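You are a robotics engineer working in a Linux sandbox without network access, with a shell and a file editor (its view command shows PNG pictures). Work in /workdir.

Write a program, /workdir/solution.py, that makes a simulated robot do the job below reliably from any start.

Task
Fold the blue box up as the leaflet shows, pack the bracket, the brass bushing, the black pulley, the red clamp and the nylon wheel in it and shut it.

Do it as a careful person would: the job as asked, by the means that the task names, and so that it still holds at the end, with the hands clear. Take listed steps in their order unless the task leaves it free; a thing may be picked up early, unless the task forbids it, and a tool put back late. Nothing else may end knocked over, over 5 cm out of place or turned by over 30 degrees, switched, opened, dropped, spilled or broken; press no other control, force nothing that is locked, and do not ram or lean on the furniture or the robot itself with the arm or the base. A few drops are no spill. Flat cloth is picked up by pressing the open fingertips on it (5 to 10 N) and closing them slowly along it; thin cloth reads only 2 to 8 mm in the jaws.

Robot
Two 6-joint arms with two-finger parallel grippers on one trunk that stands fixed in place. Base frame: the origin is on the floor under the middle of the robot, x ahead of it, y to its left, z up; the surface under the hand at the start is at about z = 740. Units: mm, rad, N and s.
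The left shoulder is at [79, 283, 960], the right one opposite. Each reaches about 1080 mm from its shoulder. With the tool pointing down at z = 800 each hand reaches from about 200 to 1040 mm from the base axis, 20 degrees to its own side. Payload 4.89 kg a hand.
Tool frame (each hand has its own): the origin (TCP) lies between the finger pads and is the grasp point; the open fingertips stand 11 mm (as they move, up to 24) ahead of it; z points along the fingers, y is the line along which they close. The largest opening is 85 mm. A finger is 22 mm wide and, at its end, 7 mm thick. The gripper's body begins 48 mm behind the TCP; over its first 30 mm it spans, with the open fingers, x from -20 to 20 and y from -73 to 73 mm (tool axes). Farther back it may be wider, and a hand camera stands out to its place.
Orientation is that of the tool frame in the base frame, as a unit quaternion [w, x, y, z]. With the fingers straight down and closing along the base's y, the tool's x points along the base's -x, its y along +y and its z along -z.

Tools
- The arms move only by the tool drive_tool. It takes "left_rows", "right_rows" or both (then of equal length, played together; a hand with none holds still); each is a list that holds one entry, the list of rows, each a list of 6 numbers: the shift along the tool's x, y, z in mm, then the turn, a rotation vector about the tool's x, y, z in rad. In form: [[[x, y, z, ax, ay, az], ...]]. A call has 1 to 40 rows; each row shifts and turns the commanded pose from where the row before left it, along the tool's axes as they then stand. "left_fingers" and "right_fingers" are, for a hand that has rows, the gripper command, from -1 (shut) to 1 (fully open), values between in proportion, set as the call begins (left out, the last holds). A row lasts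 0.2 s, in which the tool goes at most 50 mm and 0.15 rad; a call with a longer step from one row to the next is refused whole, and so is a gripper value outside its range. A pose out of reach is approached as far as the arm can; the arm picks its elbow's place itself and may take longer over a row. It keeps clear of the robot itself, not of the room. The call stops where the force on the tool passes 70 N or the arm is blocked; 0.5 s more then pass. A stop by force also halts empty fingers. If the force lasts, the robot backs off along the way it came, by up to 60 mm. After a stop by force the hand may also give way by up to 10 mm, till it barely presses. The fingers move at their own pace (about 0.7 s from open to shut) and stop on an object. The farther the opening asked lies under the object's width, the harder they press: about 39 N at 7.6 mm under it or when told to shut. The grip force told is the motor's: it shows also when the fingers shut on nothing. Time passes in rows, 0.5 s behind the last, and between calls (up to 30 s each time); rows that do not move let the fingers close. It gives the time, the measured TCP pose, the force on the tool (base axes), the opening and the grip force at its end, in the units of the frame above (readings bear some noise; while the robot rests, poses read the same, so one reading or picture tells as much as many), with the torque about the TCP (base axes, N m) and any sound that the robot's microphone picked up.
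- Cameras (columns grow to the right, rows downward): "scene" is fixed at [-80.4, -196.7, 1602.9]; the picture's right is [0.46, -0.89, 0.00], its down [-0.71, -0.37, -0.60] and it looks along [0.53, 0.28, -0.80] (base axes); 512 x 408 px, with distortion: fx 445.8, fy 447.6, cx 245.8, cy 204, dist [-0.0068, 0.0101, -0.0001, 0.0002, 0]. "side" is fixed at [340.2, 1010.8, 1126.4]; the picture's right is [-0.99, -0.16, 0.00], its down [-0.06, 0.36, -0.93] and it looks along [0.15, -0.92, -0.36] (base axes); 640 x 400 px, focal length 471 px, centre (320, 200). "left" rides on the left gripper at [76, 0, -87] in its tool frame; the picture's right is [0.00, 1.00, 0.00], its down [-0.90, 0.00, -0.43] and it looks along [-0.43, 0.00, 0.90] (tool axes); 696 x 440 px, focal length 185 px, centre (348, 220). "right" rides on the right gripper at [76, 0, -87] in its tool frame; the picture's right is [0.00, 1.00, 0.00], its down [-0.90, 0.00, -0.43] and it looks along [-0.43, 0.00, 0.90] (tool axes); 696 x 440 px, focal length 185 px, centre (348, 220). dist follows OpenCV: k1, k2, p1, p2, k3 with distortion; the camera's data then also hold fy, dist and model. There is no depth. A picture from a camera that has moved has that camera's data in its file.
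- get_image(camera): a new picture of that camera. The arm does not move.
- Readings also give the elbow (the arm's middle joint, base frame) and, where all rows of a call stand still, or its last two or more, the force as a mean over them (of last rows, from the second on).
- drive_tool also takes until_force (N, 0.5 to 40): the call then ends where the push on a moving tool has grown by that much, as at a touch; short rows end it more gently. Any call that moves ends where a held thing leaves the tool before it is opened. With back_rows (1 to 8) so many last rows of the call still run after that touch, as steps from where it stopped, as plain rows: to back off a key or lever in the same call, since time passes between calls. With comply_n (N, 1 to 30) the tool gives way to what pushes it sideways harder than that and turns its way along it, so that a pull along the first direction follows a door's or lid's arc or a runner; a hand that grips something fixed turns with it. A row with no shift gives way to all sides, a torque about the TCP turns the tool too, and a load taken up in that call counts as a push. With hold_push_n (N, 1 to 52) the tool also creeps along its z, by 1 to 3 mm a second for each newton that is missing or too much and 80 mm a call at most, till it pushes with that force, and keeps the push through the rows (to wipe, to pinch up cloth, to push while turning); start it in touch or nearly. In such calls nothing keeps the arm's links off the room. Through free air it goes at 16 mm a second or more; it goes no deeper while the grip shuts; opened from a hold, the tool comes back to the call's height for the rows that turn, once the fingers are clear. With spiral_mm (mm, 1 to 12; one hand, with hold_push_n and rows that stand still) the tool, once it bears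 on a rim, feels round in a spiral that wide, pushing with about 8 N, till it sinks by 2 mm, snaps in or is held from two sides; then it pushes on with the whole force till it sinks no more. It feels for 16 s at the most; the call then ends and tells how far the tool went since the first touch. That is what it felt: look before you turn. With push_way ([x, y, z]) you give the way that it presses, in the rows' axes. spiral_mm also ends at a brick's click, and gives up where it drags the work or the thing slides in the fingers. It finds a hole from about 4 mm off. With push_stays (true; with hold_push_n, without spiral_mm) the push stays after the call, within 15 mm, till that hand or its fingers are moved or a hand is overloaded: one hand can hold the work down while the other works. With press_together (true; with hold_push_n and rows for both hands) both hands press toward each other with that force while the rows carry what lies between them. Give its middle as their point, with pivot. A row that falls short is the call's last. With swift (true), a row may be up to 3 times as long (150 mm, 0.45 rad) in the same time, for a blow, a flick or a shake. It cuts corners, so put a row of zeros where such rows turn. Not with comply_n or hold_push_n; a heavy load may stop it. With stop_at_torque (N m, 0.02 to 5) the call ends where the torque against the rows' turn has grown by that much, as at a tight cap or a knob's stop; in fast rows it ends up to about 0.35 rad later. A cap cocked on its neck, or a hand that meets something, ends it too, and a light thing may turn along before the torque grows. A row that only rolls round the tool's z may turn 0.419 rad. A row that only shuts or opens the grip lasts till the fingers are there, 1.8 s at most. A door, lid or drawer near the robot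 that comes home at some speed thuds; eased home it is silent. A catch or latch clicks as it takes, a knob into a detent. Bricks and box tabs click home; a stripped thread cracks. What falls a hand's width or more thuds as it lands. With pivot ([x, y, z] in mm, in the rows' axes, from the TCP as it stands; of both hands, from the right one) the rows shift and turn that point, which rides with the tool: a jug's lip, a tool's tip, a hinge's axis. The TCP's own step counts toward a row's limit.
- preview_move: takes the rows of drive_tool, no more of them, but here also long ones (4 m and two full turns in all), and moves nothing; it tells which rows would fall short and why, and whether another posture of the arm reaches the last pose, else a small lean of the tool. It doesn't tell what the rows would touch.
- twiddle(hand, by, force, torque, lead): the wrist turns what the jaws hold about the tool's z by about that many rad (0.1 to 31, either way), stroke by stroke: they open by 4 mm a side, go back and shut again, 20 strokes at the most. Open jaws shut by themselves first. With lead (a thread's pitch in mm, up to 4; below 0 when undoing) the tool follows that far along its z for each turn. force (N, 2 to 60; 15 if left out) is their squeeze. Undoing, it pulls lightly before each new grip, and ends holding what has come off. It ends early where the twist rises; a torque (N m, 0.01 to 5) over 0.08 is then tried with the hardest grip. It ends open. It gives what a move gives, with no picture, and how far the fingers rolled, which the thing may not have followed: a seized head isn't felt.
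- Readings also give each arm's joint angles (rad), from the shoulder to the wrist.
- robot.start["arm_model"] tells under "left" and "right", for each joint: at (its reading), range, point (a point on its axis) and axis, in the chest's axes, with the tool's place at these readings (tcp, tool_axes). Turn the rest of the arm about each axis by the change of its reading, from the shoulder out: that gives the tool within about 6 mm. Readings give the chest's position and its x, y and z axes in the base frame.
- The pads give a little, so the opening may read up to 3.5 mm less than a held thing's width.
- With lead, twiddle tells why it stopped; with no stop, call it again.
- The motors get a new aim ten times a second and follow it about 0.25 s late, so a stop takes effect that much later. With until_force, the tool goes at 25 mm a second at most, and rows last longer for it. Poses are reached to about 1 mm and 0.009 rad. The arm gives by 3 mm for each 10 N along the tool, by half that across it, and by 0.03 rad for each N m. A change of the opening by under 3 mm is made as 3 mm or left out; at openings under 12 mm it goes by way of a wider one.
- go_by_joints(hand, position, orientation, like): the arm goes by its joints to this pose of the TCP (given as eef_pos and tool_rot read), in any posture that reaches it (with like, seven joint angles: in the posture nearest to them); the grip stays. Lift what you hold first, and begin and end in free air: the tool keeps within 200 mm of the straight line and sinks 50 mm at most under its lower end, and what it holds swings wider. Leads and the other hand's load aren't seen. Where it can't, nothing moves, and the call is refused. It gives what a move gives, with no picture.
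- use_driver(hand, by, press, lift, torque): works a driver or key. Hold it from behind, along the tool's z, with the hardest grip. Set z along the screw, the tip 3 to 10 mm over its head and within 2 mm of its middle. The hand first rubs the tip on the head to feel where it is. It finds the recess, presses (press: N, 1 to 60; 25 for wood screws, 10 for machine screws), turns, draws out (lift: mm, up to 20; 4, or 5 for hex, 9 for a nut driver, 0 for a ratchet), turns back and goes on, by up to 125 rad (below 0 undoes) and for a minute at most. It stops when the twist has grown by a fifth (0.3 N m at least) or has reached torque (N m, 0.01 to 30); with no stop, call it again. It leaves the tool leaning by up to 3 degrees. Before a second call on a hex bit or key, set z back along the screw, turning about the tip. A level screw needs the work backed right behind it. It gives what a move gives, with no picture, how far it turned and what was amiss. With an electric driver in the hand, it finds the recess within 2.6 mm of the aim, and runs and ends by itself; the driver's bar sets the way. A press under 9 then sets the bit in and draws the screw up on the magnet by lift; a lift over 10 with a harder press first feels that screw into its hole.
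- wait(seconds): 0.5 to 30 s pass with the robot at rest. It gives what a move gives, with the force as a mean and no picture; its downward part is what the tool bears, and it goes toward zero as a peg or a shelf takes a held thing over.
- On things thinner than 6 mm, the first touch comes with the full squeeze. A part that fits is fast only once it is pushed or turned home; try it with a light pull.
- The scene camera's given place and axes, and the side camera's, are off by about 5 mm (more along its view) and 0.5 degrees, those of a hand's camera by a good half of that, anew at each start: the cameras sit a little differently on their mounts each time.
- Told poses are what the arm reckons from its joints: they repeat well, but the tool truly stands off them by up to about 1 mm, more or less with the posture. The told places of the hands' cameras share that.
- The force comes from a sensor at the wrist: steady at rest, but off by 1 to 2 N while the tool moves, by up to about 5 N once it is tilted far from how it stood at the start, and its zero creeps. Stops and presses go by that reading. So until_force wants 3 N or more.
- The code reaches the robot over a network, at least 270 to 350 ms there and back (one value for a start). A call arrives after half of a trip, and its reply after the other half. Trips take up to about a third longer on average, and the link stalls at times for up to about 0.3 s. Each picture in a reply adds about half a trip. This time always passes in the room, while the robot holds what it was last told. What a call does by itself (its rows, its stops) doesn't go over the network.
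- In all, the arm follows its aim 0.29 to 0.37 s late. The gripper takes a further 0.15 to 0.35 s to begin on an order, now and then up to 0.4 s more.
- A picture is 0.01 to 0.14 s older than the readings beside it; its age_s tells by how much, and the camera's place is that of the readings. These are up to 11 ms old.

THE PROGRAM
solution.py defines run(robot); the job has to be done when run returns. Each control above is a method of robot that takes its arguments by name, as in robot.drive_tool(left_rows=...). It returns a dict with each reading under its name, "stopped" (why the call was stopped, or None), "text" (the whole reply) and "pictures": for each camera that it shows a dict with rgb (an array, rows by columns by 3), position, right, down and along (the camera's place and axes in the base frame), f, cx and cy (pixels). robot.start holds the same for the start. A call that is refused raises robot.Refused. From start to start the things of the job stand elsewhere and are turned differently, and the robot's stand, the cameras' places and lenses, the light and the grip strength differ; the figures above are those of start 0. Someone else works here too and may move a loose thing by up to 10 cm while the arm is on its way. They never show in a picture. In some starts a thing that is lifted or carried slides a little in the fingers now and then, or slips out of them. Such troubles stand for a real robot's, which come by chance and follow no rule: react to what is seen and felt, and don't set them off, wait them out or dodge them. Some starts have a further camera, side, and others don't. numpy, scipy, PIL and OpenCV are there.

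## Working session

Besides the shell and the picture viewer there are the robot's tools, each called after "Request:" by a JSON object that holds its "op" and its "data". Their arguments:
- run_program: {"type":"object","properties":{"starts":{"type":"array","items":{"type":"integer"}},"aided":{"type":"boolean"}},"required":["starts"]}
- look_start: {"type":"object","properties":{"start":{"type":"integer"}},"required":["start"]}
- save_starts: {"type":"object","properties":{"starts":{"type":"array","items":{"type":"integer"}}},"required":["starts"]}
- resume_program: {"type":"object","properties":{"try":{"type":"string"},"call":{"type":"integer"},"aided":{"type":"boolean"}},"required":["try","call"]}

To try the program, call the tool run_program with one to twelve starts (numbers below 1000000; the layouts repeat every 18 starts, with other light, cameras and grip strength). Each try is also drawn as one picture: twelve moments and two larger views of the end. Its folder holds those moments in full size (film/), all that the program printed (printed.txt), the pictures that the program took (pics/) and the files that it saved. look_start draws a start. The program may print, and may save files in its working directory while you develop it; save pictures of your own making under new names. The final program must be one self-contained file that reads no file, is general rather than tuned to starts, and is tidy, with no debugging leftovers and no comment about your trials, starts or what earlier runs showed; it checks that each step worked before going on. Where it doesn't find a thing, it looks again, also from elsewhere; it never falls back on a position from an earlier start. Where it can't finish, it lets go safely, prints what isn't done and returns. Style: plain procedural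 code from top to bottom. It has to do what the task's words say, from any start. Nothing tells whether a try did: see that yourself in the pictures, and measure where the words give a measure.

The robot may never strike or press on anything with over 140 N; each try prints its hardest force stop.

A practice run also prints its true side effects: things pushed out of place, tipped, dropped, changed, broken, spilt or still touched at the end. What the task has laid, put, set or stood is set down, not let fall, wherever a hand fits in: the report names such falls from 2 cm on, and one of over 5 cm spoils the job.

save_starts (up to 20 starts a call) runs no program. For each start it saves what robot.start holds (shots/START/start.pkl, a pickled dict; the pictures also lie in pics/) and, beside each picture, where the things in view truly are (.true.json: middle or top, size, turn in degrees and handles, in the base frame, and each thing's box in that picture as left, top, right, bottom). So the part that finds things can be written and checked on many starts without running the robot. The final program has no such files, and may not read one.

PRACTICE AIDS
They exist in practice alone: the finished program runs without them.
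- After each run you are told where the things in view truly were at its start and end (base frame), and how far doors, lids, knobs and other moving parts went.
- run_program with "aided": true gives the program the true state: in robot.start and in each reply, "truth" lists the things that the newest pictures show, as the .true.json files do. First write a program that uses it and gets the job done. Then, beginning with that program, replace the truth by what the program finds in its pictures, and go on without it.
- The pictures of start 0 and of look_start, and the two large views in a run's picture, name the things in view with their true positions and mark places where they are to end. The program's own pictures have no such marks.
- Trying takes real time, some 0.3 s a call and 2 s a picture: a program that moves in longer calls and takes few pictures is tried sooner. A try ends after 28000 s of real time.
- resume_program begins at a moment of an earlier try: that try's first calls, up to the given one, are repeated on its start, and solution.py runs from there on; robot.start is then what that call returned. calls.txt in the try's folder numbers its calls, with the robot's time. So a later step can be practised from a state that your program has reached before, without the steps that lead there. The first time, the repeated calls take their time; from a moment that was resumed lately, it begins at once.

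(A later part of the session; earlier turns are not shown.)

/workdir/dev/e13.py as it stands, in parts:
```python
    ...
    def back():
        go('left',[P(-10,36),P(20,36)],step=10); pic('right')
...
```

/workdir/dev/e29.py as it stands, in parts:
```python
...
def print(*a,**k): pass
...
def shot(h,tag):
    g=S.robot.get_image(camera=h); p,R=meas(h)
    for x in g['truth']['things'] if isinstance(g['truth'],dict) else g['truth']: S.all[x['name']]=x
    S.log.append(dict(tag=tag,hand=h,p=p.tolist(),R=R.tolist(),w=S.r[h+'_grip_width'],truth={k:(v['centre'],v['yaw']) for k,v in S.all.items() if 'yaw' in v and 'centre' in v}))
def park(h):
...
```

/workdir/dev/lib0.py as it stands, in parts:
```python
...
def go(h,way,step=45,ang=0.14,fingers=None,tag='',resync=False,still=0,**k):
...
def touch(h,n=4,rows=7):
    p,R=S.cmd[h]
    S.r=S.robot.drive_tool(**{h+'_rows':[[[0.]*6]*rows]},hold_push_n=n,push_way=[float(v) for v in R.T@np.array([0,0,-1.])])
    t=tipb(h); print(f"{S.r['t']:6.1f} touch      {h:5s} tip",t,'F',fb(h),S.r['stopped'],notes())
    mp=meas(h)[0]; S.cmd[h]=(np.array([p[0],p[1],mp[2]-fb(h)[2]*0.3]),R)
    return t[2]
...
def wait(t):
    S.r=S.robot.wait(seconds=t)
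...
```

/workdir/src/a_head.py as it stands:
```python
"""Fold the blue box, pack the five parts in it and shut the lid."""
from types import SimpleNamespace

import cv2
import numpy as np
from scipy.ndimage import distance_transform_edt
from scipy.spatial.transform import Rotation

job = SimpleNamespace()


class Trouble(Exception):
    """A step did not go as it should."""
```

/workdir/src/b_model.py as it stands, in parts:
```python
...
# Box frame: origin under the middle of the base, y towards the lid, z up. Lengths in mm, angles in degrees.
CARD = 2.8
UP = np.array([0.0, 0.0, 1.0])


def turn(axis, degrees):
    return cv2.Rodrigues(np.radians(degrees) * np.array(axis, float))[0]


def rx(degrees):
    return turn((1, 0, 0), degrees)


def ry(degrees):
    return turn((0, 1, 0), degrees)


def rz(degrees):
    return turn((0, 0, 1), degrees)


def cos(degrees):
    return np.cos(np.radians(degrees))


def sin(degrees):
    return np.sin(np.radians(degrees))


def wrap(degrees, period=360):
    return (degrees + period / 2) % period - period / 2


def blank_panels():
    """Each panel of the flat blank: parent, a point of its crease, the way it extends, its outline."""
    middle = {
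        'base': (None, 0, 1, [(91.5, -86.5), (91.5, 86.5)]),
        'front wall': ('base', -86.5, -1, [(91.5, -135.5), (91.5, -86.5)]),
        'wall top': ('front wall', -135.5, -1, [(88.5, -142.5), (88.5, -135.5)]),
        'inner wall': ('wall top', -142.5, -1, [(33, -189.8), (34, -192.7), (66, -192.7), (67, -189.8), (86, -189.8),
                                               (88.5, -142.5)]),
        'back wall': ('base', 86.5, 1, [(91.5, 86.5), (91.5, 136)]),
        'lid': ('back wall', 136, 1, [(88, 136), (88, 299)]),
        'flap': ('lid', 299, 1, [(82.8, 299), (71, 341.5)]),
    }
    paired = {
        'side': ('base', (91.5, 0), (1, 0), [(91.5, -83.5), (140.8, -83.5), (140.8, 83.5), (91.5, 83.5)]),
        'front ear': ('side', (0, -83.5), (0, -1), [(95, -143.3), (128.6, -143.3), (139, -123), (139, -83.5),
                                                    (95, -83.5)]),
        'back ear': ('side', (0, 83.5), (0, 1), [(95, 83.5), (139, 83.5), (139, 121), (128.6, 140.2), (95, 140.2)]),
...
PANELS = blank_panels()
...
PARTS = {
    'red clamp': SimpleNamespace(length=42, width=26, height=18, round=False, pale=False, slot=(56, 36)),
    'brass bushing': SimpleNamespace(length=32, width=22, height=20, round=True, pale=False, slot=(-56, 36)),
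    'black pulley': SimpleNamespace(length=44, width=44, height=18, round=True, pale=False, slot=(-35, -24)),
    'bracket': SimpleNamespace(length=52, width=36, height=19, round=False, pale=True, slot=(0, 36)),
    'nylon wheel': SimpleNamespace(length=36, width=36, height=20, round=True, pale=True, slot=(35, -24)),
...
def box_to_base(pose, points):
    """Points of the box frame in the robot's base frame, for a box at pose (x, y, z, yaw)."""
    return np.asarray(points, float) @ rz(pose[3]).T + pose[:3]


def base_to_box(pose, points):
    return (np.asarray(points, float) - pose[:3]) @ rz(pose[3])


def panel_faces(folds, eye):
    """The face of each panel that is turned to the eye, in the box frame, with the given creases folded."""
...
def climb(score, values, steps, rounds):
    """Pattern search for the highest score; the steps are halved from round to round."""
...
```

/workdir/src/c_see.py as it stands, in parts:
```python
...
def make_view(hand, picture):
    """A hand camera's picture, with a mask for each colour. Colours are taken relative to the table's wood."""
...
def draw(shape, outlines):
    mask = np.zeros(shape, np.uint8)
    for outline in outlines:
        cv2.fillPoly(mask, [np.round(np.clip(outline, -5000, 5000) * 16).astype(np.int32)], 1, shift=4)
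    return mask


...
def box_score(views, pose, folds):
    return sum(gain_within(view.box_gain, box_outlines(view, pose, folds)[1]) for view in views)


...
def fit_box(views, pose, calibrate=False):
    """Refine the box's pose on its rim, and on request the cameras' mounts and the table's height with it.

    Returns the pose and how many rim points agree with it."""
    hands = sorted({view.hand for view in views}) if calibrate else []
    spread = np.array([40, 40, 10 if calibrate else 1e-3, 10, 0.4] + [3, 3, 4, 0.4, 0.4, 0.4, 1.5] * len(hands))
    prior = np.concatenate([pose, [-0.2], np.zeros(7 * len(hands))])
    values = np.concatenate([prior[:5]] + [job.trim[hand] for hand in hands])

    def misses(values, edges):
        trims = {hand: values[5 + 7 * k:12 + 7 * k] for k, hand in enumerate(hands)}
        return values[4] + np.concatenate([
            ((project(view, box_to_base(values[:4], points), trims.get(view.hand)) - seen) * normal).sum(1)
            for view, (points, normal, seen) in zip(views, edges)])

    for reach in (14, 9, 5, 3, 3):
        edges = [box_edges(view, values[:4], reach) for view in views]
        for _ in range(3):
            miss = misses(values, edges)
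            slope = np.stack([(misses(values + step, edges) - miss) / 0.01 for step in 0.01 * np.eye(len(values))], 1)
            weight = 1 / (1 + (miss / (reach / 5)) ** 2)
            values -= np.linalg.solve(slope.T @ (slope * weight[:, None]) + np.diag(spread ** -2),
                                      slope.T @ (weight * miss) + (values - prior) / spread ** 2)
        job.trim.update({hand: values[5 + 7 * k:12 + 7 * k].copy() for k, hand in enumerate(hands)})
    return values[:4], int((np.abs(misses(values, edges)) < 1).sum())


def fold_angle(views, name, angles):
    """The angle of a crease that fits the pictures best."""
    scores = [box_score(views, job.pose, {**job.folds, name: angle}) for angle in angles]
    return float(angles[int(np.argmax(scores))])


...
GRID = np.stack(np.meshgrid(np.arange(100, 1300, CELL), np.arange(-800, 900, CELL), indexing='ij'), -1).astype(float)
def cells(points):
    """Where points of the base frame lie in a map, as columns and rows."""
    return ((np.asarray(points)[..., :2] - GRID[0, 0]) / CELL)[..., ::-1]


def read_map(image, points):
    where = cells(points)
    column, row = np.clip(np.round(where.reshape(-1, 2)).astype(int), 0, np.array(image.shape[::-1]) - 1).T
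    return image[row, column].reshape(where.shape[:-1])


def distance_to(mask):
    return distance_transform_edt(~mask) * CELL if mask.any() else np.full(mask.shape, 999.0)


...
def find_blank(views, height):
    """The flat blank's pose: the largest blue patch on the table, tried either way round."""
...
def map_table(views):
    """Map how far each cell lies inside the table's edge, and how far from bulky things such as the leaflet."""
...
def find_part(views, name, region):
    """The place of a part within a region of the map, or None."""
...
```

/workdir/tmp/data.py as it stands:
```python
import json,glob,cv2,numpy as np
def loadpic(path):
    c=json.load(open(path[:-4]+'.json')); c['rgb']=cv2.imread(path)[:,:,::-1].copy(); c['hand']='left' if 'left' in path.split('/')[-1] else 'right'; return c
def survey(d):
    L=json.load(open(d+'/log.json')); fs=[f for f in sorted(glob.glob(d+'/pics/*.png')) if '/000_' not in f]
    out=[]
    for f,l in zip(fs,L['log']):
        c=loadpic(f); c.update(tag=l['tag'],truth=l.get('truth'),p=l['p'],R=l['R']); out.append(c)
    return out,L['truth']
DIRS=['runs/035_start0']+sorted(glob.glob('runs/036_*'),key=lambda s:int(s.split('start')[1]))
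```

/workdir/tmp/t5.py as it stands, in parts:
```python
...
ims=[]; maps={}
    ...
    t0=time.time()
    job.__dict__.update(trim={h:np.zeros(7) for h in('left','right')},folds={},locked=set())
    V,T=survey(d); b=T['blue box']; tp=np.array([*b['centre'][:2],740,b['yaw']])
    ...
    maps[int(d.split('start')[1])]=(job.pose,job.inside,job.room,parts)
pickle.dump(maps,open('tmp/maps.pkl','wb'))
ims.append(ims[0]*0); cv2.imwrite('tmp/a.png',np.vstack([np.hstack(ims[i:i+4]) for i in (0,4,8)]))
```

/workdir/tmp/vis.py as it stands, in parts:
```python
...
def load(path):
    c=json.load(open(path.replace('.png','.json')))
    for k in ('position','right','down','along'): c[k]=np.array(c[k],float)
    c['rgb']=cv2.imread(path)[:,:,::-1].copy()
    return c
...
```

```bash
cd /workdir; python - <<'E'
import json,collections,re
o=json.load(open('runs/037_start1/prev.json'))
cl={}; rows=collections.OrderedDict()
for k,t in o.items():
    key=re.sub(r'[-\d.]+','#',t)[:170]
    if key not in cl: cl[key]=len(cl); print(cl[key],k,t[:400].replace('\n',' / '))
    rows.setdefault(k.rsplit(' ',1)[0],[]).append(cl[key])
print(list(range(360,199,-20)))
for k,v in rows.items(): print(f'{k:16s}',v)
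E
python - <<'E'
import pickle
for s in (0,4,9):
    d=pickle.load(open(f'/workdir/shots/{s}/start.pkl','rb'))
    print(s,{h:{k:(v if k!='joints' else v[0]) for k,v in d['arm_model'][h].items()} if isinstance(d['arm_model'][h],dict) else d['arm_model'][h][0] for h in ('left',)}, d['chest position'] if 'chest position' in d else [k for k in d])
E
```

```text
0 left v0 -70 360 every row is in reach
1 left v0 -70 340 left hand would fall short: row 3 (row 3: the arm would meet the robot's body; short by 18.0 mm and 0.0 rad; no clear posture reaches the last pose from here)
2 left v0 -70 220 left hand would fall short: row 2, 3 (row 2: the arm would meet the robot's body; short by 117.0 mm and 0.0 rad; no clear posture reaches the last pose from here)
3 left v0 -70 200 left hand would fall short: row 1, 2, 3 (row 1: the arm would meet the robot's body; short by 20.0 mm and 0.0 rad; no clear posture reaches the last pose from here)
4 left v0 -45 260 left hand would fall short: row 2 (row 2: the arm would meet the robot's body; short by 56.0 mm and 0.0 rad; no clear posture reaches the last pose from here; it does with the tool turned by [-0.262, 0.0, 0.0] rad about the base axes)
5 left v0 -45 240 left hand would fall short: row 2 (row 2: the arm would meet the robot's body; short by 83.0 mm and 0.0 rad; another posture of the arm reaches the last pose)
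6 left v0 -45 220 left hand would fall short: row 1, 2 (row 1: the arm would meet the robot's body; short by 29.0 mm and 0.0 rad; another posture of the arm reaches the last pose)
7 left v0 -45 200 left hand would fall short: row 1, 2 (row 1: the arm would meet the robot's body; short by 72.0 mm and 0.0 rad; no clear posture reaches the last pose from here; it does with the tool turned by [-0.192, 0.192, 0.0] rad about the base axes)
8 left Q0 -45 240 left hand would fall short: row 4, 5, 6 (row 4: the arm would meet the robot's body; short by 10.0 mm and 0.035 rad; no clear posture reaches the last pose from here; it does with the tool turned by [0.0, 0.175, -0.192] rad about the base axes)
9 left Q0 0 220 left hand would fall short: row 4, 5, 6 (row 4: the arm would meet the robot's body; short by 10.0 mm and 0.052 rad; another posture of the arm reaches the last pose)
10 right v90 60 340 right hand would fall short: row 5 (row 5: the arm would meet the robot's body; short by 16.0 mm and 0.0 rad; no clear posture reaches the last pose from here; it does with the tool turned by [-0.192, 0.192, 0.0] rad about the base axes)
11 right v90 60 300 right hand would fall short: row 5 (row 5: the arm would meet the robot's body; short by 59.0 mm and 0.0 rad; no clear posture reaches the last pose from here)
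12 right v90 60 200 right hand would fall short: row 3, 4, 5 (row 3: the arm would meet the robot's body; short by 34.0 mm and 0.122 rad; no clear posture reaches the last pose from here)
13 right v90 30 240 right hand would fall short: row 5 (row 5: the arm would meet the robot's body; short by 83.0 mm and 0.0 rad; another posture of the arm reaches the last pose)
14 right v90 30 200 right hand would fall short: row 4, 5 (row 4: the arm would meet the robot's body; short by 28.0 mm and 0.122 rad; no clear posture reaches the last pose from here; it does with the tool turned by [0.192, 0.192, 0.0] rad about the base axes)
15 right v0 60 220 right hand would fall short: row 2, 3 (row 2: the arm would meet the robot's body; short by 60.0 mm and 0.0 rad; no clear posture reaches the last pose from here)
16 right v0 30 220 right hand would fall short: row 1, 2 (row 1: the arm would meet the robot's body; short by 11.0 mm and 0.0 rad; another posture of the arm reaches the last pose)
[360, 340, 320, 300, 280, 260, 240, 220, 200]
left v0 -70      [0, 1, 1, 1, 1, 1, 1, 2, 3]
left v0 -45      [0, 0, 0, 0, 0, 4, 5, 6, 7]
left v0 -20      [0, 0, 0, 0, 0, 4, 5, 6, 6]
left v0 0        [0, 0, 0, 0, 0, 4, 5, 5, 5]
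left v-90 -45    [0, 0, 0, 0, 0, 4, 4, 4, 2]
left v-90 0      [0, 0, 0, 0, 0, 4, 5, 5, 5]
left Q0 -45      [0, 0, 0, 0, 5, 7, 8, 8, 3]
left Q0 -20      [0, 0, 0, 0, 4, 4, 5, 6, 6]
left Q0 0        [0, 0, 0, 0, 0, 4, 4, 9, 9]
left Q45 -45     [0, 0, 0, 0, 0, 0, 0, 4, 7]
left F -45       [0, 0, 0, 0, 0, 4, 4, 5, 5]
left F -20       [0, 0, 0, 0, 0, 0, 4, 4, 4]
left LH -45      [0, 0, 0, 0, 4, 4, 4, 7, 2]
left LH -20      [0, 0, 0, 0, 0, 4, 5, 5, 6]
right v90 60     [0, 10, 10, 11, 11, 11, 11, 11, 12]
right v90 30     [0, 0, 0, 0, 0, 10, 13, 13, 14]
right v90 0      [0, 0, 0, 0, 0, 10, 13, 13, 13]
right v0 60      [0, 0, 0, 0, 0, 10, 13, 15, 15]
right v0 30      [0, 0, 0, 0, 0, 10, 10, 16, 16]
right v0 0       [0, 0, 0, 0, 0, 10, 13, 13, 13]
right v0 -20     [0, 0, 0, 0, 0, 10, 13, 13, 16]
right RH 60      [0, 10, 10, 11, 11, 11, 11, 15, 15]
right RH 30      [0, 0, 0, 0, 10, 10, 13, 13, 14]
0 {'left': {'at': [-0.13963, 0.38048, 0.0, 1.53798, 1.92039, 1.57115, -0.1398], 'range': [[-2.96706, 2.96706], [-1.65806, 1.95477], [0.0, 0.0], [0.03491, 2.86234], [-1.15192, 4.76475], [-2.96706, 2.96706], [-3.05433, 3.05433]], 'point': [[60.0, 420.0, 0.0], [79.2, 283.3, 0.0], [79.2, 283.3, 0.0], [217.3, 435.0, 394.6], [582.2, 486.3, 261.1], [599.9, 360.6, 261.1], [699.1, 374.6, 161.3]], 'axis': [[0.0, 0.0, -1.0], [-0.1392, 0.9903, 0.0], [0.0, 0.0, 0.0], [-0.1392, 0.9903, 0.0], [0.1392, -0.9903, 0.0], [0.9903, 0.1392, 0.0019], [-0.0018, -0.0006, 1.0]], 'slides': [False, False, False, False, False, False, False], 'tcp': [699.4, 374.7, 19.2], 'tool_axes': [[-1.0, 0.0002, -0.0018], [0.0002, 1.0, 0.0006], [0.0018, 0.0006, -1.0]]}} [-0.0, -0.0, 959.8]
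4 {'left': {'at': [0.00454, 0.18658, 0.0, 1.69314, 1.87937, 1.57062, 0.00454], 'range': [[-2.96706, 2.96706], [-1.65806, 1.95477], [0.0, 0.0], [0.03491, 2.86234], [-1.15192, 4.76475], [-2.96706, 2.96706], [-3.05433, 3.05433]], 'point': [[60.0, 420.0, 0.0], [59.4, 282.0, 0.0], [59.4, 282.0, 0.0], [138.8, 412.6, 417.6], [512.3, 411.0, 298.5], [511.7, 284.0, 298.5], [611.6, 283.5, 198.4]], 'axis': [[0.0, 0.0, -1.0], [0.0045, 1.0, 0.0], [0.0, 0.0, 0.0], [0.0045, 1.0, 0.0], [-0.0045, -1.0, 0.0], [1.0, -0.0045, -0.0003], [0.0003, 0.0002, 1.0]], 'slides': [False, False, False, False, False, False, False], 'tcp': [611.6, 283.5, 56.4], 'tool_axes': [[-1.0, 0.0, 0.0003], [0.0, 1.0, -0.0002], [-0.0003, -0.0002, -1.0]]}} [0.1, 0.0, 959.8]
9 {'left': {'at': [0.26878, 0.28763, 0.0, 1.48859, 1.77727, 1.5687, 0.27035], 'range': [[-2.96706, 2.96706], [-1.65806, 1.95477], [0.0, 0.0], [0.03491, 2.86234], [-1.15192, 4.76475], [-2.96706, 2.96706], [-3.05433, 3.05433]], 'point': [[60.0, 420.0, 0.0], [23.4, 287.0, 0.0], [23.4, 287.0, 0.0], [174.4, 381.2, 407.5], [544.3, 279.3, 327.6], [510.6, 156.9, 327.6], [607.0, 130.1, 227.7]], 'axis': [[0.0, 0.0, -1.0], [0.2656, 0.9641, 0.0], [0.0, 0.0, 0.0], [0.2656, 0.9641, 0.0], [-0.2656, -0.9641, 0.0], [0.9641, -0.2656, 0.001], [-0.0004, 0.0023, 1.0]], 'slides': [False, False, False, False, False, False, False], 'tcp': [607.1, 129.8, 85.6], 'tool_axes': [[-1.0, -0.0016, -0.0004], [-0.0016, 1.0, -0.0023], [0.0004, -0.0023, -1.0]]}} [-0.0, 0.1, 960.1]
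```

```bash
cd /workdir; cat > src/d_move.py <<'E'
# ---------------------------------------------------------------- moving the arms
# A tool pose is a pair: the TCP's position and the tool's axes, both in the base frame.
DOWN = np.diag([-1.0, 1.0, -1.0])
OTHER = {'left': 'right', 'right': 'left'}
OUTWARD = {'left': 1, 'right': -1}
TCP, CAMERA, SHUT_TIP = (0, 0, 0), (76, 0, -87), (0, 0, 24)
FULL_OPENING = 85
WRIST_BEHIND = 242
NEAREST, FARTHEST = 300, 905  # of a wrist from its arm's base axis
BODY_FRONT = 175


def tip_ahead(opening):
    """How far the fingertips stand ahead of the TCP."""
    return 24 - 53.8 * (0.996 - np.cos(np.arcsin(opening / 114.3 - 0.087)))


def at(point, axes, tip=SHUT_TIP):
    """The tool pose that puts a point of the tool at a point of the box frame, with axes given in that frame."""
    axes = rz(job.pose[3]) @ axes
    return box_to_base(job.pose, point) - axes @ tip, axes


def over(place, height, axes, tip=SHUT_TIP):
    """The tool pose that puts a point of the tool so high over a place on the table, with axes in the base frame."""
    return np.array([place[0], place[1], job.pose[2] + height]) - axes @ tip, axes


def reading(hand):
    w, x, y, z = job.reply[hand + '_tool_rot']
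    return np.array(job.reply[hand + '_eef_pos'], float), Rotation.from_quat([x, y, z, w]).as_matrix()


def wrist_place(hand, pose):
    """The wrist's distance from the arm's base axis, and the tool's yaw at which the last joint is centred."""
    x, y = (pose[0] - WRIST_BEHIND * pose[1][:, 2])[:2] - job.base[hand]
    radius = np.hypot(x, y)
    return radius, np.degrees(np.arctan2(y, x) + OUTWARD[hand] * np.arcsin(min(1, 134 / radius)))


def lean_and_yaw(hand, pose):
    """A tool's axes as a lean (rotation vector, degrees) and a yaw that keeps within the last joint's range."""
    axis = np.cross(-UP, pose[1][:, 2])
    lean = axis / (np.linalg.norm(axis) + 1e-12) * np.degrees(np.arctan2(np.linalg.norm(axis), -pose[1][2, 2]))
    upright = turn(lean, -1) @ pose[1] @ DOWN
    middle = wrist_place(hand, pose)[1]
    return np.array([*lean, middle + wrap(np.degrees(np.arctan2(upright[1, 0], upright[0, 0])) - middle)])


def glide(hand, start, end, step):
    """Poses from one pose to another, a row apart."""
    first, last = lean_and_yaw(hand, start), lean_and_yaw(hand, end)
    angle = np.linalg.norm((last - first)[:3]) + abs(last[3] - first[3])
    count = int(max(np.linalg.norm(end[0] - start[0]) / step, angle / 8.4) + 0.999) or 1
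    return [(position, turn(angles[:3], 1) @ rz(angles[3]) @ DOWN) for position, angles in zip(
        np.linspace(start[0], end[0], count + 1)[1:], np.linspace(first, last, count + 1)[1:])]


def drive(**arguments):
    try:
        job.reply = job.robot.drive_tool(**arguments)
    except job.robot.Refused as refusal:
        raise Trouble(f'a move was refused: {refusal}')
    job.clicks += str(job.reply.get('heard')).count('click')


def play(paths, **options):
    """Drive the hands through their poses. Returns whether a guarded move ended at a touch."""
    for first in range(0, max(map(len, paths.values())), 40):
        rows = {}
        for hand, path in paths.items():
            poses = [job.aim[hand]] + path[first:first + 40]
            rows[hand + '_rows'] = [[
                [*map(float, axes.T @ (ahead - here)), *map(float, Rotation.from_matrix(axes.T @ turned).as_rotvec())]
                for (here, axes), (ahead, turned) in zip(poses, poses[1:])]]
        drive(**rows, **options)
        job.aim.update({hand: path[first:first + 40][-1] for hand, path in paths.items()})
        if job.reply['stopped'] or any(np.linalg.norm(reading(hand)[0] - job.aim[hand][0]) > 25 for hand in paths):
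            job.aim.update({hand: reading(hand) for hand in paths})
            if 'until_force' in options and job.reply['stopped']:
                return True
            raise Trouble(job.reply['stopped'] or 'a pose was out of reach')
    return False


def move(hand, *poses, step=45, opening=None, rest=1, **options):
    path = [job.aim[hand]]
    for pose in poses:
        path += glide(hand, path[-1], pose, step)
    if opening is not None:
        options[hand + '_fingers'] = 2 * min(opening, FULL_OPENING) / FULL_OPENING - 1
    return play({hand: path[1:] + path[-1:] * rest}, **options)


def travel(hand, *poses, **options):
    """A move that ends in free air, where the readings show whether the commanded pose has drifted."""
    move(hand, *poses, **options)
    (position, axes), (aim, aimed) = reading(hand), job.aim[hand]
    job.aim[hand] = (position if np.linalg.norm(position - aim) > 1.5 else aim,
                     axes if Rotation.from_matrix(axes.T @ aimed).magnitude() > 0.009 else aimed)


def descend(hand, pose):
    """The last stretch down to something, slowly and guarded."""
    if move(hand, pose, step=5, until_force=7):
        raise Trouble('something lies in the way of the fingers')


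def press(hand, force, way=-UP, rows=6, stays=False):
    """Press along a way of the base frame. With stays, the hand goes on pressing until it is moved."""
    axes = job.aim[hand][1]
    drive(**{hand + '_rows': [[[0.0] * 6] * rows]}, hold_push_n=force, push_way=[*map(float, axes.T @ way)],
          **({'push_stays': True} if stays else {}))
    slack = (reading(hand)[0] - job.aim[hand][0]) @ way + 0.3 * max(0, -way @ job.reply[hand + '_wrist_force'])
    job.aim[hand] = job.aim[hand][0] + way * slack, axes
    if job.reply['stopped']:
        raise Trouble(job.reply['stopped'])


def height_of(hand, tip):
    position, axes = reading(hand)
    return (position + axes @ tip)[2] - job.pose[2]


def rise(hand, height):
    """Straight up until the fingertips are at least so high over the table."""
    position, axes = job.aim[hand]
    if height_of(hand, SHUT_TIP) < height - 3:
        travel(hand, (position + UP * (height - height_of(hand, SHUT_TIP)), axes))


def park(*hands):
    """Take hands up and out to their own sides."""
    for hand in hands:
        aside = np.array([480, 500 * OUTWARD[hand], 1080.0])
        if np.linalg.norm(job.aim[hand][0] - aside) > 10:
            rise(hand, 160)
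            travel(hand, (aside, DOWN))


def look(hand, *poses):
    if poses:
        travel(hand, *poses, opening=FULL_OPENING, rest=2)
    return make_view(hand, job.robot.get_image(camera=hand)['pictures'][hand])


E
cat > src/e_room.py <<'E'
# ---------------------------------------------------------------- looking round
# Where a camera looks straight down from (x, y, z, yaw): a first round, and one for what that didn't show.
VIEWPOINTS = (
    {'left': [(520, 330, 1150, 60), (640, 200, 1150, 0), (560, 100, 1150, -90)],
     'right': [(520, -100, 1150, -60), (620, -100, 1150, 0), (560, 60, 1150, 90)]},
    {'left': [(480, 180, 1130, -40), (720, 160, 1200, 30)],
     'right': [(700, -250, 1150, -30), (740, -150, 1200, 60), (460, -220, 1100, 20)]},
)


def look_round(viewpoints):
    views = []
    for hand, points in viewpoints.items():
        park(OTHER[hand], hand)
        for *position, yaw in points:
            axes = rz(yaw) @ ry(25) @ DOWN
            views.append(look(hand, (position - axes @ CAMERA, axes)))
    park('right')
    return views


def locate_box(views, step=8):
    pose = climb(lambda pose: box_score(views, pose, job.folds), job.pose, [step, step, 0, step / 4], 3)[0]
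    pose, agreeing = fit_box(views, pose)
    if agreeing < 25:
        raise Trouble('the box is not where it was')
    job.pose = pose


def survey():
    """Find the box and every part; the first time also the table, and how the cameras sit on their mounts."""
    for viewpoints in VIEWPOINTS:
        views = look_round(viewpoints)
        if job.room is None:
            job.pose, agreeing = fit_box(views, find_blank(views, TABLE_HEIGHT), calibrate=True)
            if agreeing < 200:
                continue
            map_table(views)
        locate_box(views, step=24)
        if viewpoints is VIEWPOINTS[0]:
            job.places = {name: job.places[name] for name in job.packed}
        for name in PARTS:
            place = None if name in job.places else find_part(views, name, (job.inside > 6) & (job.room > 8))
            if place is not None:
                job.places[name] = place
        if len(job.places) == len(PARTS):
            return
    raise Trouble('not found: ' + ', '.join(name for name in PARTS if name not in job.places))


def inspect(hand, y, *creases):
    """Look at the box from above, locate it anew and measure the named creases."""
    park(OTHER[hand])
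    rise(hand, 160)
    views = [look(hand, at((56, y, 215), DOWN, TCP))]
    for name in creases:
        job.folds[name] = fold_angle(views, name, np.arange(0, 115, 6))
    locate_box(views)
    for name in creases:
        job.folds[name] = fold_angle(views, name, np.clip(job.folds[name] + np.arange(-9, 10), 0, 120))


def calibrate():
    """Look at the flat blank from several heights and sides, to learn exactly how each camera sits on its mount."""
    views = []
    for hand, y in (('left', 130), ('right', -20)):
        park(OTHER[hand])
        side = OUTWARD[hand]
        views += [look(hand, at((x, y, z), axes, TCP)) for x, z, axes in (
            (56, 215, DOWN), (30, 90, rz(-80 * side) @ DOWN), (20, 150, rz(60 * side) @ ry(25) @ DOWN),
            (30, 90, DOWN))]
    job.pose = fit_box(views, job.pose, calibrate=True)[0]


# ---------------------------------------------------------------- taking and setting down parts
def clearance(points, name):
    """How far points on the table lie from the other parts."""
    return np.min([np.linalg.norm(points - place[:2], axis=-1) - PARTS[other].length / (2 if PARTS[other].round else 1.75)
                   for other, place in job.places.items() if other != name], axis=0)


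def best_grip(hand, name, place, leans=(0,), turnable=False):
    """The yaw and lean in reach that keep the hand clearest when it takes a part at this place, or None."""
    part, grips = PARTS[name], []
    half = (part.length if part.round else part.width) / 2 + 16
    for yaw in np.arange(-180, 180, 10) if part.round or turnable else (place[2], place[2] + 180):
        fingers, links, lens = (place[:2] + np.array(points) @ rz(yaw)[:2, :2].T for points in (
            [(x, y) for x in (-11, 0, 11) for y in (-half, half)], [(0, -73), (0, 73)], [(-100, 0), (45, 0)]))
        walls = np.abs(np.abs(base_to_box(job.pose, np.c_[links, [0, 0]]))[:, :2].max(1) - 85).min()
        merit = (4 * min(clearance(fingers, name).min(), read_map(job.room, fingers).min(), 8)
                 + min(read_map(job.room, links).min(), walls if job.locked else 25, 25)
                 + min(read_map(job.room, lens).min(), 25) - abs(wrap(yaw - job.pose[3])) / 20)
        for lean in leans:
            radius, middle = wrist_place(hand, over(place, 0, rz(yaw) @ ry(lean) @ DOWN))
            if NEAREST < radius < FARTHEST and abs(wrap(yaw - middle)) < 160 and links[:, 0].min() > BODY_FRONT:
                grips.append((merit - 3 * abs(lean), yaw, lean))
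    return max(grips)[1:] if grips else None


def holding(name, place, height, grip):
    """The tool pose that holds a part with its foot so high over a place."""
    yaw, lean = grip
    return over(place, height + 5 + 11 * abs(sin(lean)), rz(yaw) @ ry(lean) @ DOWN, (0, 0, tip_ahead(PARTS[name].width)))


def way_round(hand, start, end):
    """A point to go by, so that the way from one place to another keeps clear of bulky things and in reach."""
    points = np.vstack([(start[:2] + end[:2]) / 2, GRID[::8, ::8].reshape(-1, 2)])
    share = np.linspace(0, 1, 12)[:, None, None]
    ways = np.concatenate([place[:2] + (points - place[:2]) * share for place in (start, end)])
    radius = np.linalg.norm(ways - job.base[hand], axis=2)
    tight = np.maximum(np.maximum(100 - read_map(job.room, ways), NEAREST + 10 - radius), 0).mean(0)
    length = np.linalg.norm(points - start[:2], axis=1) + np.linalg.norm(points - end[:2], axis=1)
    return points[np.argmin(length * (1 + tight / 8))]


def take(hand, name, leans=(0,)):
    """Look at a part from close by, grip it and lift it a little. Returns the grip's yaw and lean."""
    part = PARTS[name]
    park(OTHER[hand])
    rise(hand, 160)
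    shift = np.inf
    for _ in range(4):
        place = job.places[name]
        grip = best_grip(hand, name, place, leans)
        if grip is None:
            raise Trouble(f'the {name} is out of reach')
        if shift < 8:
            break
        rise(hand, 100)
        detour = way_round(hand, job.aim[hand][0], place)
        view = look(hand, holding(name, detour, 130, (grip[0], 0)), holding(name, place, 130, grip),
                    holding(name, place, 55, grip))
        for other in [name] + [other for other in PARTS if other not in job.packed and other != name]:
            near = np.linalg.norm(GRID - job.places[other][:2], axis=2) < (130 if other == name else 30)
            seen = find_part([view], other, near & (job.inside > 0) & (job.room > 8))
            if seen is not None:
                job.places[other] = seen
            elif other == name:
                raise Trouble(f'the {name} is not where it was')
        shift = np.linalg.norm(job.places[name][:2] - place[:2])
    travel(hand, holding(name, place, 55, grip), holding(name, place, 25, grip),
           opening=(part.length if part.round else part.width) + 18, rest=2)
    descend(hand, holding(name, place, 0, grip))
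    move(hand, opening=0, rest=4)
    job.held = hand, name
    travel(hand, holding(name, place, 28, grip), step=15)
    check_grip()
    return grip


def check_grip():
    hand, name = job.held
    if job.reply[hand + '_grip_width'] < 12:
        job.held = None
        raise Trouble(f'the {name} is not in the fingers')


def set_down():
    """Lower the held part until it stands, let go and rise."""
    hand, name = job.held
    position, axes = job.aim[hand]
    if job.reply[hand + '_grip_width'] >= 12:
        move(hand, (position - UP * (height_of(hand, SHUT_TIP) + 2), axes), step=4, until_force=4)
    job.held = None
    move(hand, opening=job.reply[hand + '_grip_width'] + 12, rest=4)
    rise(hand, 100)


def put_aside(name, spots):
    """Carry a part to the nearest of the spots on the map that has room for it."""
    leans = (0, 12, -12, 24, -24)
    grips = {hand: best_grip(hand, name, job.places[name], leans) for hand in ('right', 'left')}
    hand = min(grips, key=lambda hand: abs(grips[hand][1]) if grips[hand] else np.inf)
    grip = take(hand, name, leans)
    start = job.places[name]
    crowded = np.maximum(50 - clearance(GRID, name), 0) + np.maximum(100 - job.room, 0) + np.maximum(50 - job.inside, 0)
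    cost = np.linalg.norm(GRID - start[:2], axis=2) + 12 * crowded
    cost[~spots | (np.linalg.norm(GRID - job.base[hand], axis=2) > FARTHEST - 30)] = np.inf
    spot = GRID[np.unravel_index(cost.argmin(), cost.shape)]
    turned = best_grip(hand, name, spot, grip[1:], turnable=True)
    if turned is None or np.isinf(cost.min()):
        raise Trouble(f'no place to put the {name}')
    travel(hand, holding(name, way_round(hand, start, spot), 28, grip), holding(name, spot, 28, turned),
           holding(name, spot, 8, turned), step=30)
    check_grip()
    set_down()
    job.places[name] = np.array([*spot, start[2] + turned[0] - grip[0]])


# ---------------------------------------------------------------- making room
# In the box frame: where fingers must find the table, the rim of what blank and fingers sweep, where the wrists go.
TOUCHED = [(x * side, y) for side in (-1, 1) for x, y in ((152, -48), (152, 48), (140, 200), (140, 266),
                                                          (48, -204), (48, 353))]
SWEPT = np.array([(x * side, y) for side in (-1, 1) for x, y in (
    (52, -222), (90, -195), (142, -145), (160, -100), (170, -50), (170, 0), (170, 50), (160, 120), (158, 195),
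    (160, 270), (130, 310), (75, 345), (52, 372))[::side]], float)
WRISTS = {'left': [(-157, 0), (157, 0), (-145, 233), (145, 233), (0, 359), (86, 390), (86, -100), (0, 200)],
          'right': [(0, -209), (125, -120), (-125, -120), (30, 100), (56, 40), (0, -300)]}


def choose_place():
    """The pose for the blank that leaves the widest margins to table edge, obstacles and the arms' limits."""
    middles = np.stack(np.meshgrid(np.arange(340, 760, 4), np.arange(-160, 300, 8)), -1).reshape(-1, 1, 2)
    parts = np.array([place[:2] for place in job.places.values()])
    choices = []
    for yaw in range(-48, 49, 3):
        axes = rz(yaw)[:2, :2]
        margins = [read_map(job.inside, middles + TOUCHED @ axes.T), read_map(job.room, middles + SWEPT @ axes.T) - 4]
        for hand, points in WRISTS.items():
            radius = np.linalg.norm(middles + points @ axes.T - job.base[hand], axis=2)
            margins += [radius - NEAREST, FARTHEST - radius]
        x, y = np.moveaxis((parts - middles) @ axes, 2, 0)
        cost = (np.maximum(22 - np.hstack(margins).min(1), 0) ** 2 + 20 * ((np.abs(x) < 200) & (y > -255)).sum(1)
                + 0.1 * np.linalg.norm(middles[:, 0] - job.pose[:2], axis=1) + abs(yaw) / 2 + abs(yaw - job.pose[3]) / 2)
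        choices.append((cost.min(), *middles[cost.argmin(), 0], job.pose[2], yaw))
    return np.array(min(choices)[1:])


def slide_path():
    """Poses of the box from where it is to its place, first away from any obstacle that it would graze."""
    rim = np.vstack([face for face in panel_faces({}, 500 * UP).values()])
    rim = np.vstack([rim, (rim + np.roll(rim, 1, 0)) / 2])
    goal = np.array([*job.goal[:2], job.pose[2], job.pose[3] + wrap(job.goal[3] - job.pose[3])])
    count = int(max(np.linalg.norm((goal - job.pose)[:2]) / 12, abs(goal[3] - job.pose[3]) / 2)) + 2
    paths = []
    for away in range(0, 81, 16):
        first = np.array([*box_to_base(job.pose, (-away, 0, 0)), job.pose[3]])
        path = np.vstack([np.linspace(job.pose, first, away // 8 + 1)[:-1], np.linspace(first, goal, count)])
        room = min(read_map(job.room, box_to_base(pose, rim)).min() for pose in path[away // 8 + 1:])
        paths.append((min(room, 16) - away / 100, away, path))
    return max(paths, key=lambda choice: choice[0])[2]


def slide_box():
    """Press on base and lid with the shut fingers and slide the box towards its place."""
    x = max((0, 40, -40), key=lambda x: min(read_map(job.inside, box_to_base(job.pose, (x, 240, 0))), 50) - abs(x) / 9)
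    fingers = {'left': (np.array([x, 240, CARD]), ry(15) @ DOWN, (-11, 0, 24)),
               'right': (np.array([0, -20, CARD]), DOWN, SHUT_TIP)}
    park('left', 'right')
    for hand, (point, axes, tip) in fingers.items():
        travel(hand, at(point + 150 * UP, axes, tip), at(point + 30 * UP, axes, tip), opening=0)
        descend(hand, at(point + 6 * UP, axes, tip))
        press(hand, 10)
    paths = {hand: [] for hand in fingers}
    for pose in slide_path():
        for hand, (position, axes) in job.aim.items():
            paths[hand].append((box_to_base(pose, base_to_box(job.pose, position)), rz(pose[3] - job.pose[3]) @ axes))
    job.pose[2] += height_of('right', SHUT_TIP) - CARD
    job.felt = True
    play(paths)
    job.pose[[0, 1, 3]] = job.goal[[0, 1, 3]]
    rise('left', 40)
    rise('right', 40)
    park('right')
    locate_box([look('left', at((56, 100, 260), DOWN, TCP))], step=24)


def off_place():
    return np.linalg.norm((job.pose - job.goal)[:2]) + 4 * abs(wrap(job.pose[3] - job.goal[3]))


def make_room():
    """Put aside the parts that are in the way or out of the packing hand's reach, and slide the box to its place."""
    if job.goal is None:
        job.goal = choose_place()
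    flat = not job.folds.get('back wall')
    rim = np.c_[SWEPT, np.zeros(len(SWEPT))]
    zone = distance_to(draw(job.room.shape, [cells(box_to_base(pose, rim)) for pose in slide_path()]) > 0)
    ahead = (GRID - job.goal[:2]) @ rz(job.goal[3])[:2, 1] < 0
    reach = np.linalg.norm(GRID - job.base['right'], axis=2)
    spots = (zone > 50) & ahead & (reach > NEAREST + 40) & (reach < FARTHEST - 40) & (job.inside > 25) & (job.room > 50)
    spots &= GRID[..., 0] > BODY_FRONT + 80
    for name in sorted(set(PARTS) - job.packed, key=lambda name: (not PARTS[name].round, name)):
        place = job.places[name]
        in_way = read_map(zone, place) < PARTS[name].length / 2 + 8 or not read_map(ahead, place)
        if flat and in_way or best_grip('right', name, place) is None:
            put_aside(name, spots)
    for _ in range(4):
        if not flat or job.felt and off_place() < 10:
            return
        slide_box()
    if off_place() > 20:
        raise Trouble('the box does not slide to its place')


E
cat > src/f_fold.py <<'E'
# ---------------------------------------------------------------- folding
def hold(hand, x, y, force, height=CARD):
    """Hold the box down with shut fingers, the hand leaning out to its own side."""
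    side = OUTWARD[hand]
    axes, tip = rx(-30 * side) @ rz(-90 * side) @ DOWN, (11, 0, 24)
    park(OTHER[hand])
    rise(hand, 160)
    travel(hand, at((x, y, 160), axes, tip), at((x, y, height + 25), axes, tip), opening=0)
    descend(hand, at((x, y, height + 3), axes, tip))
    press(hand, force, stays=True)
    if abs(height_of(hand, tip) - height) > 6:
        raise Trouble('the holding hand missed the box')


def across(name, middle, opening, camera_outside=True):
    """Poses for working a crease with the side faces of both fingers, by their distance from it and their height."""
    _, crease, way, _ = PANELS[name]
    hinge, way = np.array([crease[0], crease[1] or middle, 0]), np.array([*way, 0])
    axes = rz(np.degrees(np.arctan2(way[1], way[0])) + 180 * camera_outside) @ DOWN
    tip = (-11 if camera_outside else 11, 0, tip_ahead(opening))
    return lambda distance, height: at(hinge + way * distance + UP * height, axes, tip)


def find_table(hand, spot, distance, opening):
    """Set the fingertips on the table beside the card. Returns their height there."""
    travel(hand, spot(distance, 160), spot(distance, 30), opening=opening)
    descend(hand, spot(distance, 4))
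    press(hand, 4, rows=7)
    height = height_of(hand, (0, 0, tip_ahead(opening)))
    if not -2.5 < height < 2:
        raise Trouble('the fingers did not find the table beside the card')
    return height - 0.1


def lift_edge(hand, spot, length, opening):
    """Raise a flat panel by pushing on its edge: once to start the crease, then again from below."""
    table = find_table(hand, spot, length + 5, opening)
    move(hand, *(spot(length + gap, table) for gap in (1, -4.5, -9, -9)),
         *(spot(length * cos(angle) - 9, table + length * sin(angle)) for angle in (6.5, 13, 19.5, 26)), rest=0)
    move(hand, spot(length + 3, table + length * sin(26)), spot(length + 3, table + 4),
         *(spot(length + gap, table + 1) for gap in (2, 2, -2.5, -6)),
         *(spot((length - 6) * cos(angle), min(table + 1 + length * (sin(angle) - sin(7)), length - 12))
           for angle in range(15, 66, 8)), rest=0)


# For each panel that is bent over the blank: who holds where, its length, the fingers' opening and their radius,
# how far and how long it is bent, and the angles between which it has to stay when let go.
CREASES = {
    'left side': ('right', (40, -10), 49, 85, 38, 153, 12, (82, 97)),
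    'right side': ('right', (-55, -35), 49, 85, 38, 153, 12, (82, 97)),
    'left wing': ('right', (30, 210), 41.5, 60, 31, 163, 6, (89, 104)),
    'right wing': ('right', (-45, 195), 41.5, 60, 31, 163, 6, (89, 104)),
    'flap': ('right', (0, 180), 44, 85, 33, 125, 0, (55, 85)),
}


def crease(name):
    """Bend a panel well past upright, so that it springs back to where it is needed."""
    holder, place, length, opening, radius, bend, seconds, (least, _) = CREASES[name]
    hand, middle = OTHER[holder], 0 if 'side' in name else 233
    spot = across(name, middle, opening, camera_outside=not name.startswith('right'))
    for _ in range(3):
        if job.folds.get(name, 0) >= least:
            return
        hold(holder, *place, 40)
        if job.folds.get(name, 0) < 40:
            lift_edge(hand, spot, length, opening)
        else:
            bend = min(bend + (least + 4 - job.folds[name]) * 1.5, 175)
            travel(hand, spot(length, 160), spot(length, 25), opening=opening)
        move(hand, *(spot(radius * cos(angle) + 1.4 * sin(angle), radius * sin(angle) + 1.4 * (1 - cos(angle)))
                     for angle in [*np.arange(80, bend, 10), bend]), rest=2)
        if seconds:
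            job.robot.wait(seconds=seconds)
        travel(hand, spot(-10, radius - 1), spot(25, radius - 1), spot(25, 80), step=20)
        rise(hand, 160)
        inspect(hand, 60 + middle / 2, name)
    if job.folds[name] < least:
        raise Trouble(f'the {name} does not stay up')


def swing_ear(hand, name, axes):
    """Sweep an ear round the corner of its side wall with the shut fingers, and stand that wall up again."""
    x, y = np.sign(PANELS[name][3][0])
    wall = job.folds[PANELS[name][0]]
    hinge = np.array([x * (91.5 + 15 * cos(wall)), y * 83.5, 0])

    def behind(angle, height=15):
        along, ahead = np.array([-x * sin(angle), y * cos(angle), 0]), np.array([-x * cos(angle), -y * sin(angle), 0])
        thickness = 1.4 + 11 * abs(ahead @ axes[:, 0]) + 6.5 * abs(ahead @ axes[:, 1])
        return at(hinge + 36 * along - ahead * thickness + UP * height, axes)

    def beside(gap, height):
        return at((x * (99.4 + gap), y * 40, height), axes)

    travel(hand, behind(-42, 130), behind(-42, 80), opening=0)
    move(hand, behind(-42, 25), step=15)
    move(hand, *map(behind, np.linspace(-42, 155, 12)))
    job.robot.wait(seconds=3)
    travel(hand, *map(behind, (120, 85, 75)), behind(75, 80))
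    if not job.locked:
        travel(hand, beside(22, 80), *(beside(gap, 30) for gap in (22, 6, -1.5, -1.5, 8)), beside(10, 80))
    rise(hand, 130)


def fold_ears(end):
    """Turn in both ears at the front or the back."""
    holder, y = ('left', 64) if end == 'front' else ('right', -20)
    hand, ears = OTHER[holder], [f'{side} {end} ear' for side in ('right', 'left')]
    hold(holder, 0, y, 35)
    for name in ears:
        if job.folds.get(name, 0) < 45:
            swing_ear(hand, name, rz(-90 * OUTWARD[hand]) @ DOWN)
    inspect(hand, 0, *ears)
    for name in ears:
        job.folds[name] = 85 if job.folds[name] > 28 else 0
    if not all(job.folds[name] for name in ears):
        raise Trouble(f'a {end} ear still sticks out')


def roll_front_wall():
    """Raise the front wall, roll the inner wall over the ears and push it home."""
    spot = across('front wall', 0, FULL_OPENING)
    hold('left', 0, 64, 40)
    if job.folds.get('front wall', 0) < 25:
        table = find_table('right', spot, 111.5, FULL_OPENING)
        move('right', *(spot(distance, table) for distance in (107.5, 103, 99.5, 99.5)),
             *(spot(52.5 + 47 * cos(angle), table + 54 * sin(angle)) for angle in np.linspace(7.6, 38, 5)))
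        move('right', spot(109.5, 30), spot(109.5, table + 4), spot(108.5, table + 1))
        move('right', spot(103.5, table + 1), spot(100.5, table + 2),
             *(spot(98 * cos(angle), 98 * sin(angle) - 5) for angle in np.linspace(12.5, 50, 7)), rest=0)
        move('right', spot(30, 70), spot(0, 72), step=12)
    else:
        travel('right', spot(75, 160), spot(75, 30), opening=FULL_OPENING)
        move('right', spot(25, 30), spot(3, 40), spot(3, 60), spot(0, 72), step=10)
    job.folds.update({'front wall': 60, 'wall top': 50, 'inner wall': 50})
    arc = [(angle, 22 + angle / 12) for angle in (10, 20, 30, 30, 40, 50, 60, 60, 70, 80, 90, 90)]
    move('right', *(spot(1.4 * cos(angle) - radius * sin(angle), 50.4 + radius * cos(angle) + 1.4 * sin(angle))
                    for angle, radius in arc))
    move('right', spot(-44, 50), spot(-52, 45), spot(-53, 35), spot(-51, 22), step=5)
    press('left', 50, rows=3, stays=True)
    move('right', *(at((0, y, z), rx(-15) @ rz(90) @ DOWN, (11, 0, 11)) for y, z in ((-48, 14), (-58, 9))), step=3)
    for force in (15, 22, 30):
        press('right', force, way=-rz(job.pose[3])[:, 1], rows=8)
    position, axes = job.aim['right']
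    travel('right', (position + rz(job.pose[3]) @ (0, 28, 3), axes), step=10)
    inspect('right', 0, 'front wall')


def lock_front_wall():
    """Fold the front wall and press its tabs into their slots."""
    clicks = job.clicks
    if job.folds.get('front wall', 0) < 80:
        roll_front_wall()
    if job.folds['front wall'] < 80:
        raise Trouble('the front wall does not stay up')
    axes = rz(90) @ DOWN
    for x in (0, -50, 50):
        if x == 0 or job.clicks < clicks + 2:
            travel('right', at((x, -83, 110), axes), at((x, -83, 62), axes), opening=0)
            for force in (8, 28):
                press('right', force)
            rise('right', 110)
    job.folds.update({name: 90 for name in ('wall top', 'inner wall', 'left front ear', 'right front ear')})
    inspect('right', 0, 'front wall', 'left side', 'right side')
    if job.folds['front wall'] < 85:
        raise Trouble('the front wall is not locked')
    job.folds['front wall'] = 90
    job.locked = {'front wall', 'wall top', 'inner wall', 'left side', 'right side'}


def raise_back_wall():
    """Take the lid by a wing and crease the back wall upright. It springs half way back, leaving the box open."""
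    x = 87.5 + 29 * cos(job.folds['right wing'])

    def pinch(angle, back=0):
        axes = rx(angle - 50) @ rz(90) @ DOWN
        return at((x, 86.5, 1.4) + rx(angle) @ (0, 118, 30.6) - back * axes[:, 2], axes, TCP)

    hold('right', -15, -20, 30)
    start = job.folds.get('back wall', 0)
    travel('left', at((x, 290, 190), rx(-50) @ rz(90) @ DOWN, TCP), pinch(start, 60), opening=34)
    move('left', pinch(start), step=20)
    move('left', opening=0, rest=4)
    try:
        move('left', *map(pinch, np.arange(90, start, -5)[::-1]))
        job.robot.wait(seconds=5)
        move('left', *map(pinch, range(85, 44, -5)))
    finally:
        move('left', opening=30, rest=4)
        position, axes = job.aim['left']
        travel('left', (position - 80 * axes[:, 2], axes))
    inspect('right', 0, 'back wall')
    if job.folds['back wall'] < 25:
        raise Trouble('the back wall does not stay up')


# ---------------------------------------------------------------- packing and shutting
def pack(name):
    """Carry a part low to the front of the box, lift it over the wall and stand it in its place."""
    grip = take('right', name)
    start, slot = job.places[name], box_to_base(job.pose, (*PARTS[name].slot, 0))
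    detour = way_round('right', start, slot)
    if np.linalg.norm(detour - job.pose[:2]) < 190:
        detour = job.pose[:2] + (start[:2] - job.pose[:2]) * min(190 / np.linalg.norm(start[:2] - job.pose[:2]), 1)
    outside = job.pose[:2] + (detour - job.pose[:2]) * min(190 / np.linalg.norm(detour - job.pose[:2]), 1)
    square = job.pose[3], 0
    travel('right', holding(name, detour, 28, grip), holding(name, outside, 28, grip),
           holding(name, outside, 64, grip), holding(name, slot, 64, square), step=30)
    check_grip()
    travel('right', holding(name, slot, 28, square), step=20)
    set_down()
    inside = (np.abs((GRID - job.pose[:2]) @ rz(job.pose[3])[:2, :2]) < 75).all(2)
    for pose in (holding(name, slot, 100, square), at((56, 0, 215), DOWN, TCP)):
        place = find_part([look('right', pose)], name, inside)
        if place is not None:
            job.places[name] = place
            job.packed.add(name)
            return
    raise Trouble(f'the {name} is not seen in the box')


def on_lid(elevation, along, above):
    """A point by its distance along the lid from the top of the upright back wall, and above the lid."""
    return (0, 86.5, 50.9) + rx(-elevation) @ (0, -along, above)


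def lower_lid():
    """One hand brings the lid over; the other's open fingers bend the flap in and lead it behind the front wall."""
    upright, opening = rz(-90) @ DOWN, 70
    leaning, corner = rx(-40) @ upright, (-11, 0, 24)

    def behind_wall(angle):
        return at((0, 88 + 212.5 * cos(angle), 212.5 * sin(angle) - 25), upright, corner)

    def behind_lid(elevation, along=75):
        slide = 22 * (elevation < 40)
        return at(on_lid(elevation, along - slide, 1.4) - slide * leaning[:, 0], leaning, corner)

    def astride(elevation, along, back=0):
        axes = rx(22.2 - elevation) @ DOWN
        return at(on_lid(elevation, along, -25) - back * axes[:, 2], axes, (0, -opening / 2, tip_ahead(opening)))

    def backstop(y, z):
        return at((0, y, z), rx(-30) @ upright, corner)

    start = min(job.folds['back wall'], 45) - 5
    hold('right', 0, -83, 15, height=52)
    y, z = 116 + 212.5 * cos(start), 212.5 * sin(start) - 27
    travel('left', at((0, y, 230), upright, corner), at((0, y, z), upright, corner), opening=0)
    move('left', *map(behind_wall, np.arange(90, start - 1, -5)[::-1]))
    move('left', behind_lid(90, 135), behind_lid(90), step=20)
    move('left', *map(behind_lid, range(85, 47, -5)))
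    travel('right', at((0, -120, 90), rx(30) @ rz(90) @ DOWN, (11, 0, 24)))
    travel('right', at((0, -160, 200), rx(-4) @ DOWN, (0, -opening / 2, tip_ahead(opening))), opening=opening)
    move('left', *map(behind_lid, (45, 40, 35, 30, 28)))
    move('right', astride(28, 188, 60), astride(28, 188), astride(25, 188), step=20)
    move('left', backstop(110, 100), backstop(105, 38), backstop(88, 38), step=20)
    move('right', astride(25, 155), step=5)
    move('right', *(astride(elevation, 155) for elevation in (22, 19, 17, 17, 15, 13.5, 12)), step=5)
    move('right', astride(12, 190), step=8)
    move('right', *(astride(elevation, 190) for elevation in (9, 6, 3, 1, 1, 0, -1)), step=8)
    travel('right', astride(-1, 190, 50), step=15)
    travel('left', backstop(130, 60))


def lid_angle():
    """Measure the lid's crease from both sides, after giving it time to spring open."""
    park('left')
    rise('right', 230)
    job.robot.wait(seconds=5)
    views = [look('right', at((x, -40, 240), DOWN, TCP)) for x in (-60, 120)]
    job.folds.update({'back wall': 88, 'flap': 88})
    job.folds['lid'] = fold_angle(views, 'lid', np.arange(0, 97, 3))
    locate_box(views)
    job.folds['lid'] = fold_angle(views, 'lid', np.arange(0, 97, 1))
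    return job.folds['lid']


def shut_lid():
    if job.folds.get('lid', 0) < 75:
        inspect('right', 0)
        lower_lid()
    else:
        hold('right', 0, -60, 10, height=52)
    if lid_angle() < 88:
        raise Trouble('the lid stands open')


# ---------------------------------------------------------------- the job
STEPS = [
    ('measuring the cameras', calibrate),
    ('folding the left side', crease, 'left side'),
    ('folding the right side', crease, 'right side'),
    ('turning in the front ears', fold_ears, 'front'),
    ('locking the front wall', lock_front_wall),
    ('turning in the back ears', fold_ears, 'back'),
    ('creasing the left wing', crease, 'left wing'),
    ('creasing the right wing', crease, 'right wing'),
    ('creasing the flap', crease, 'flap'),
    ('raising the back wall', raise_back_wall),
    *((f'packing the {name}', pack, name) for name in sorted(PARTS, key=lambda name: not PARTS[name].round)),
    ('shutting the lid', shut_lid),
]


def withdraw():
    """Set down what is held, back the fingers out of the work and take both hands aside."""
    for _ in range(2):
        try:
            if job.held:
                set_down()
            for hand in ('right', 'left'):
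                rise(hand, 200)
            park('right', 'left')
            return
        except Trouble as trouble:
            print(f'While withdrawing: {trouble}')


def run(robot):
    job.__dict__.update(
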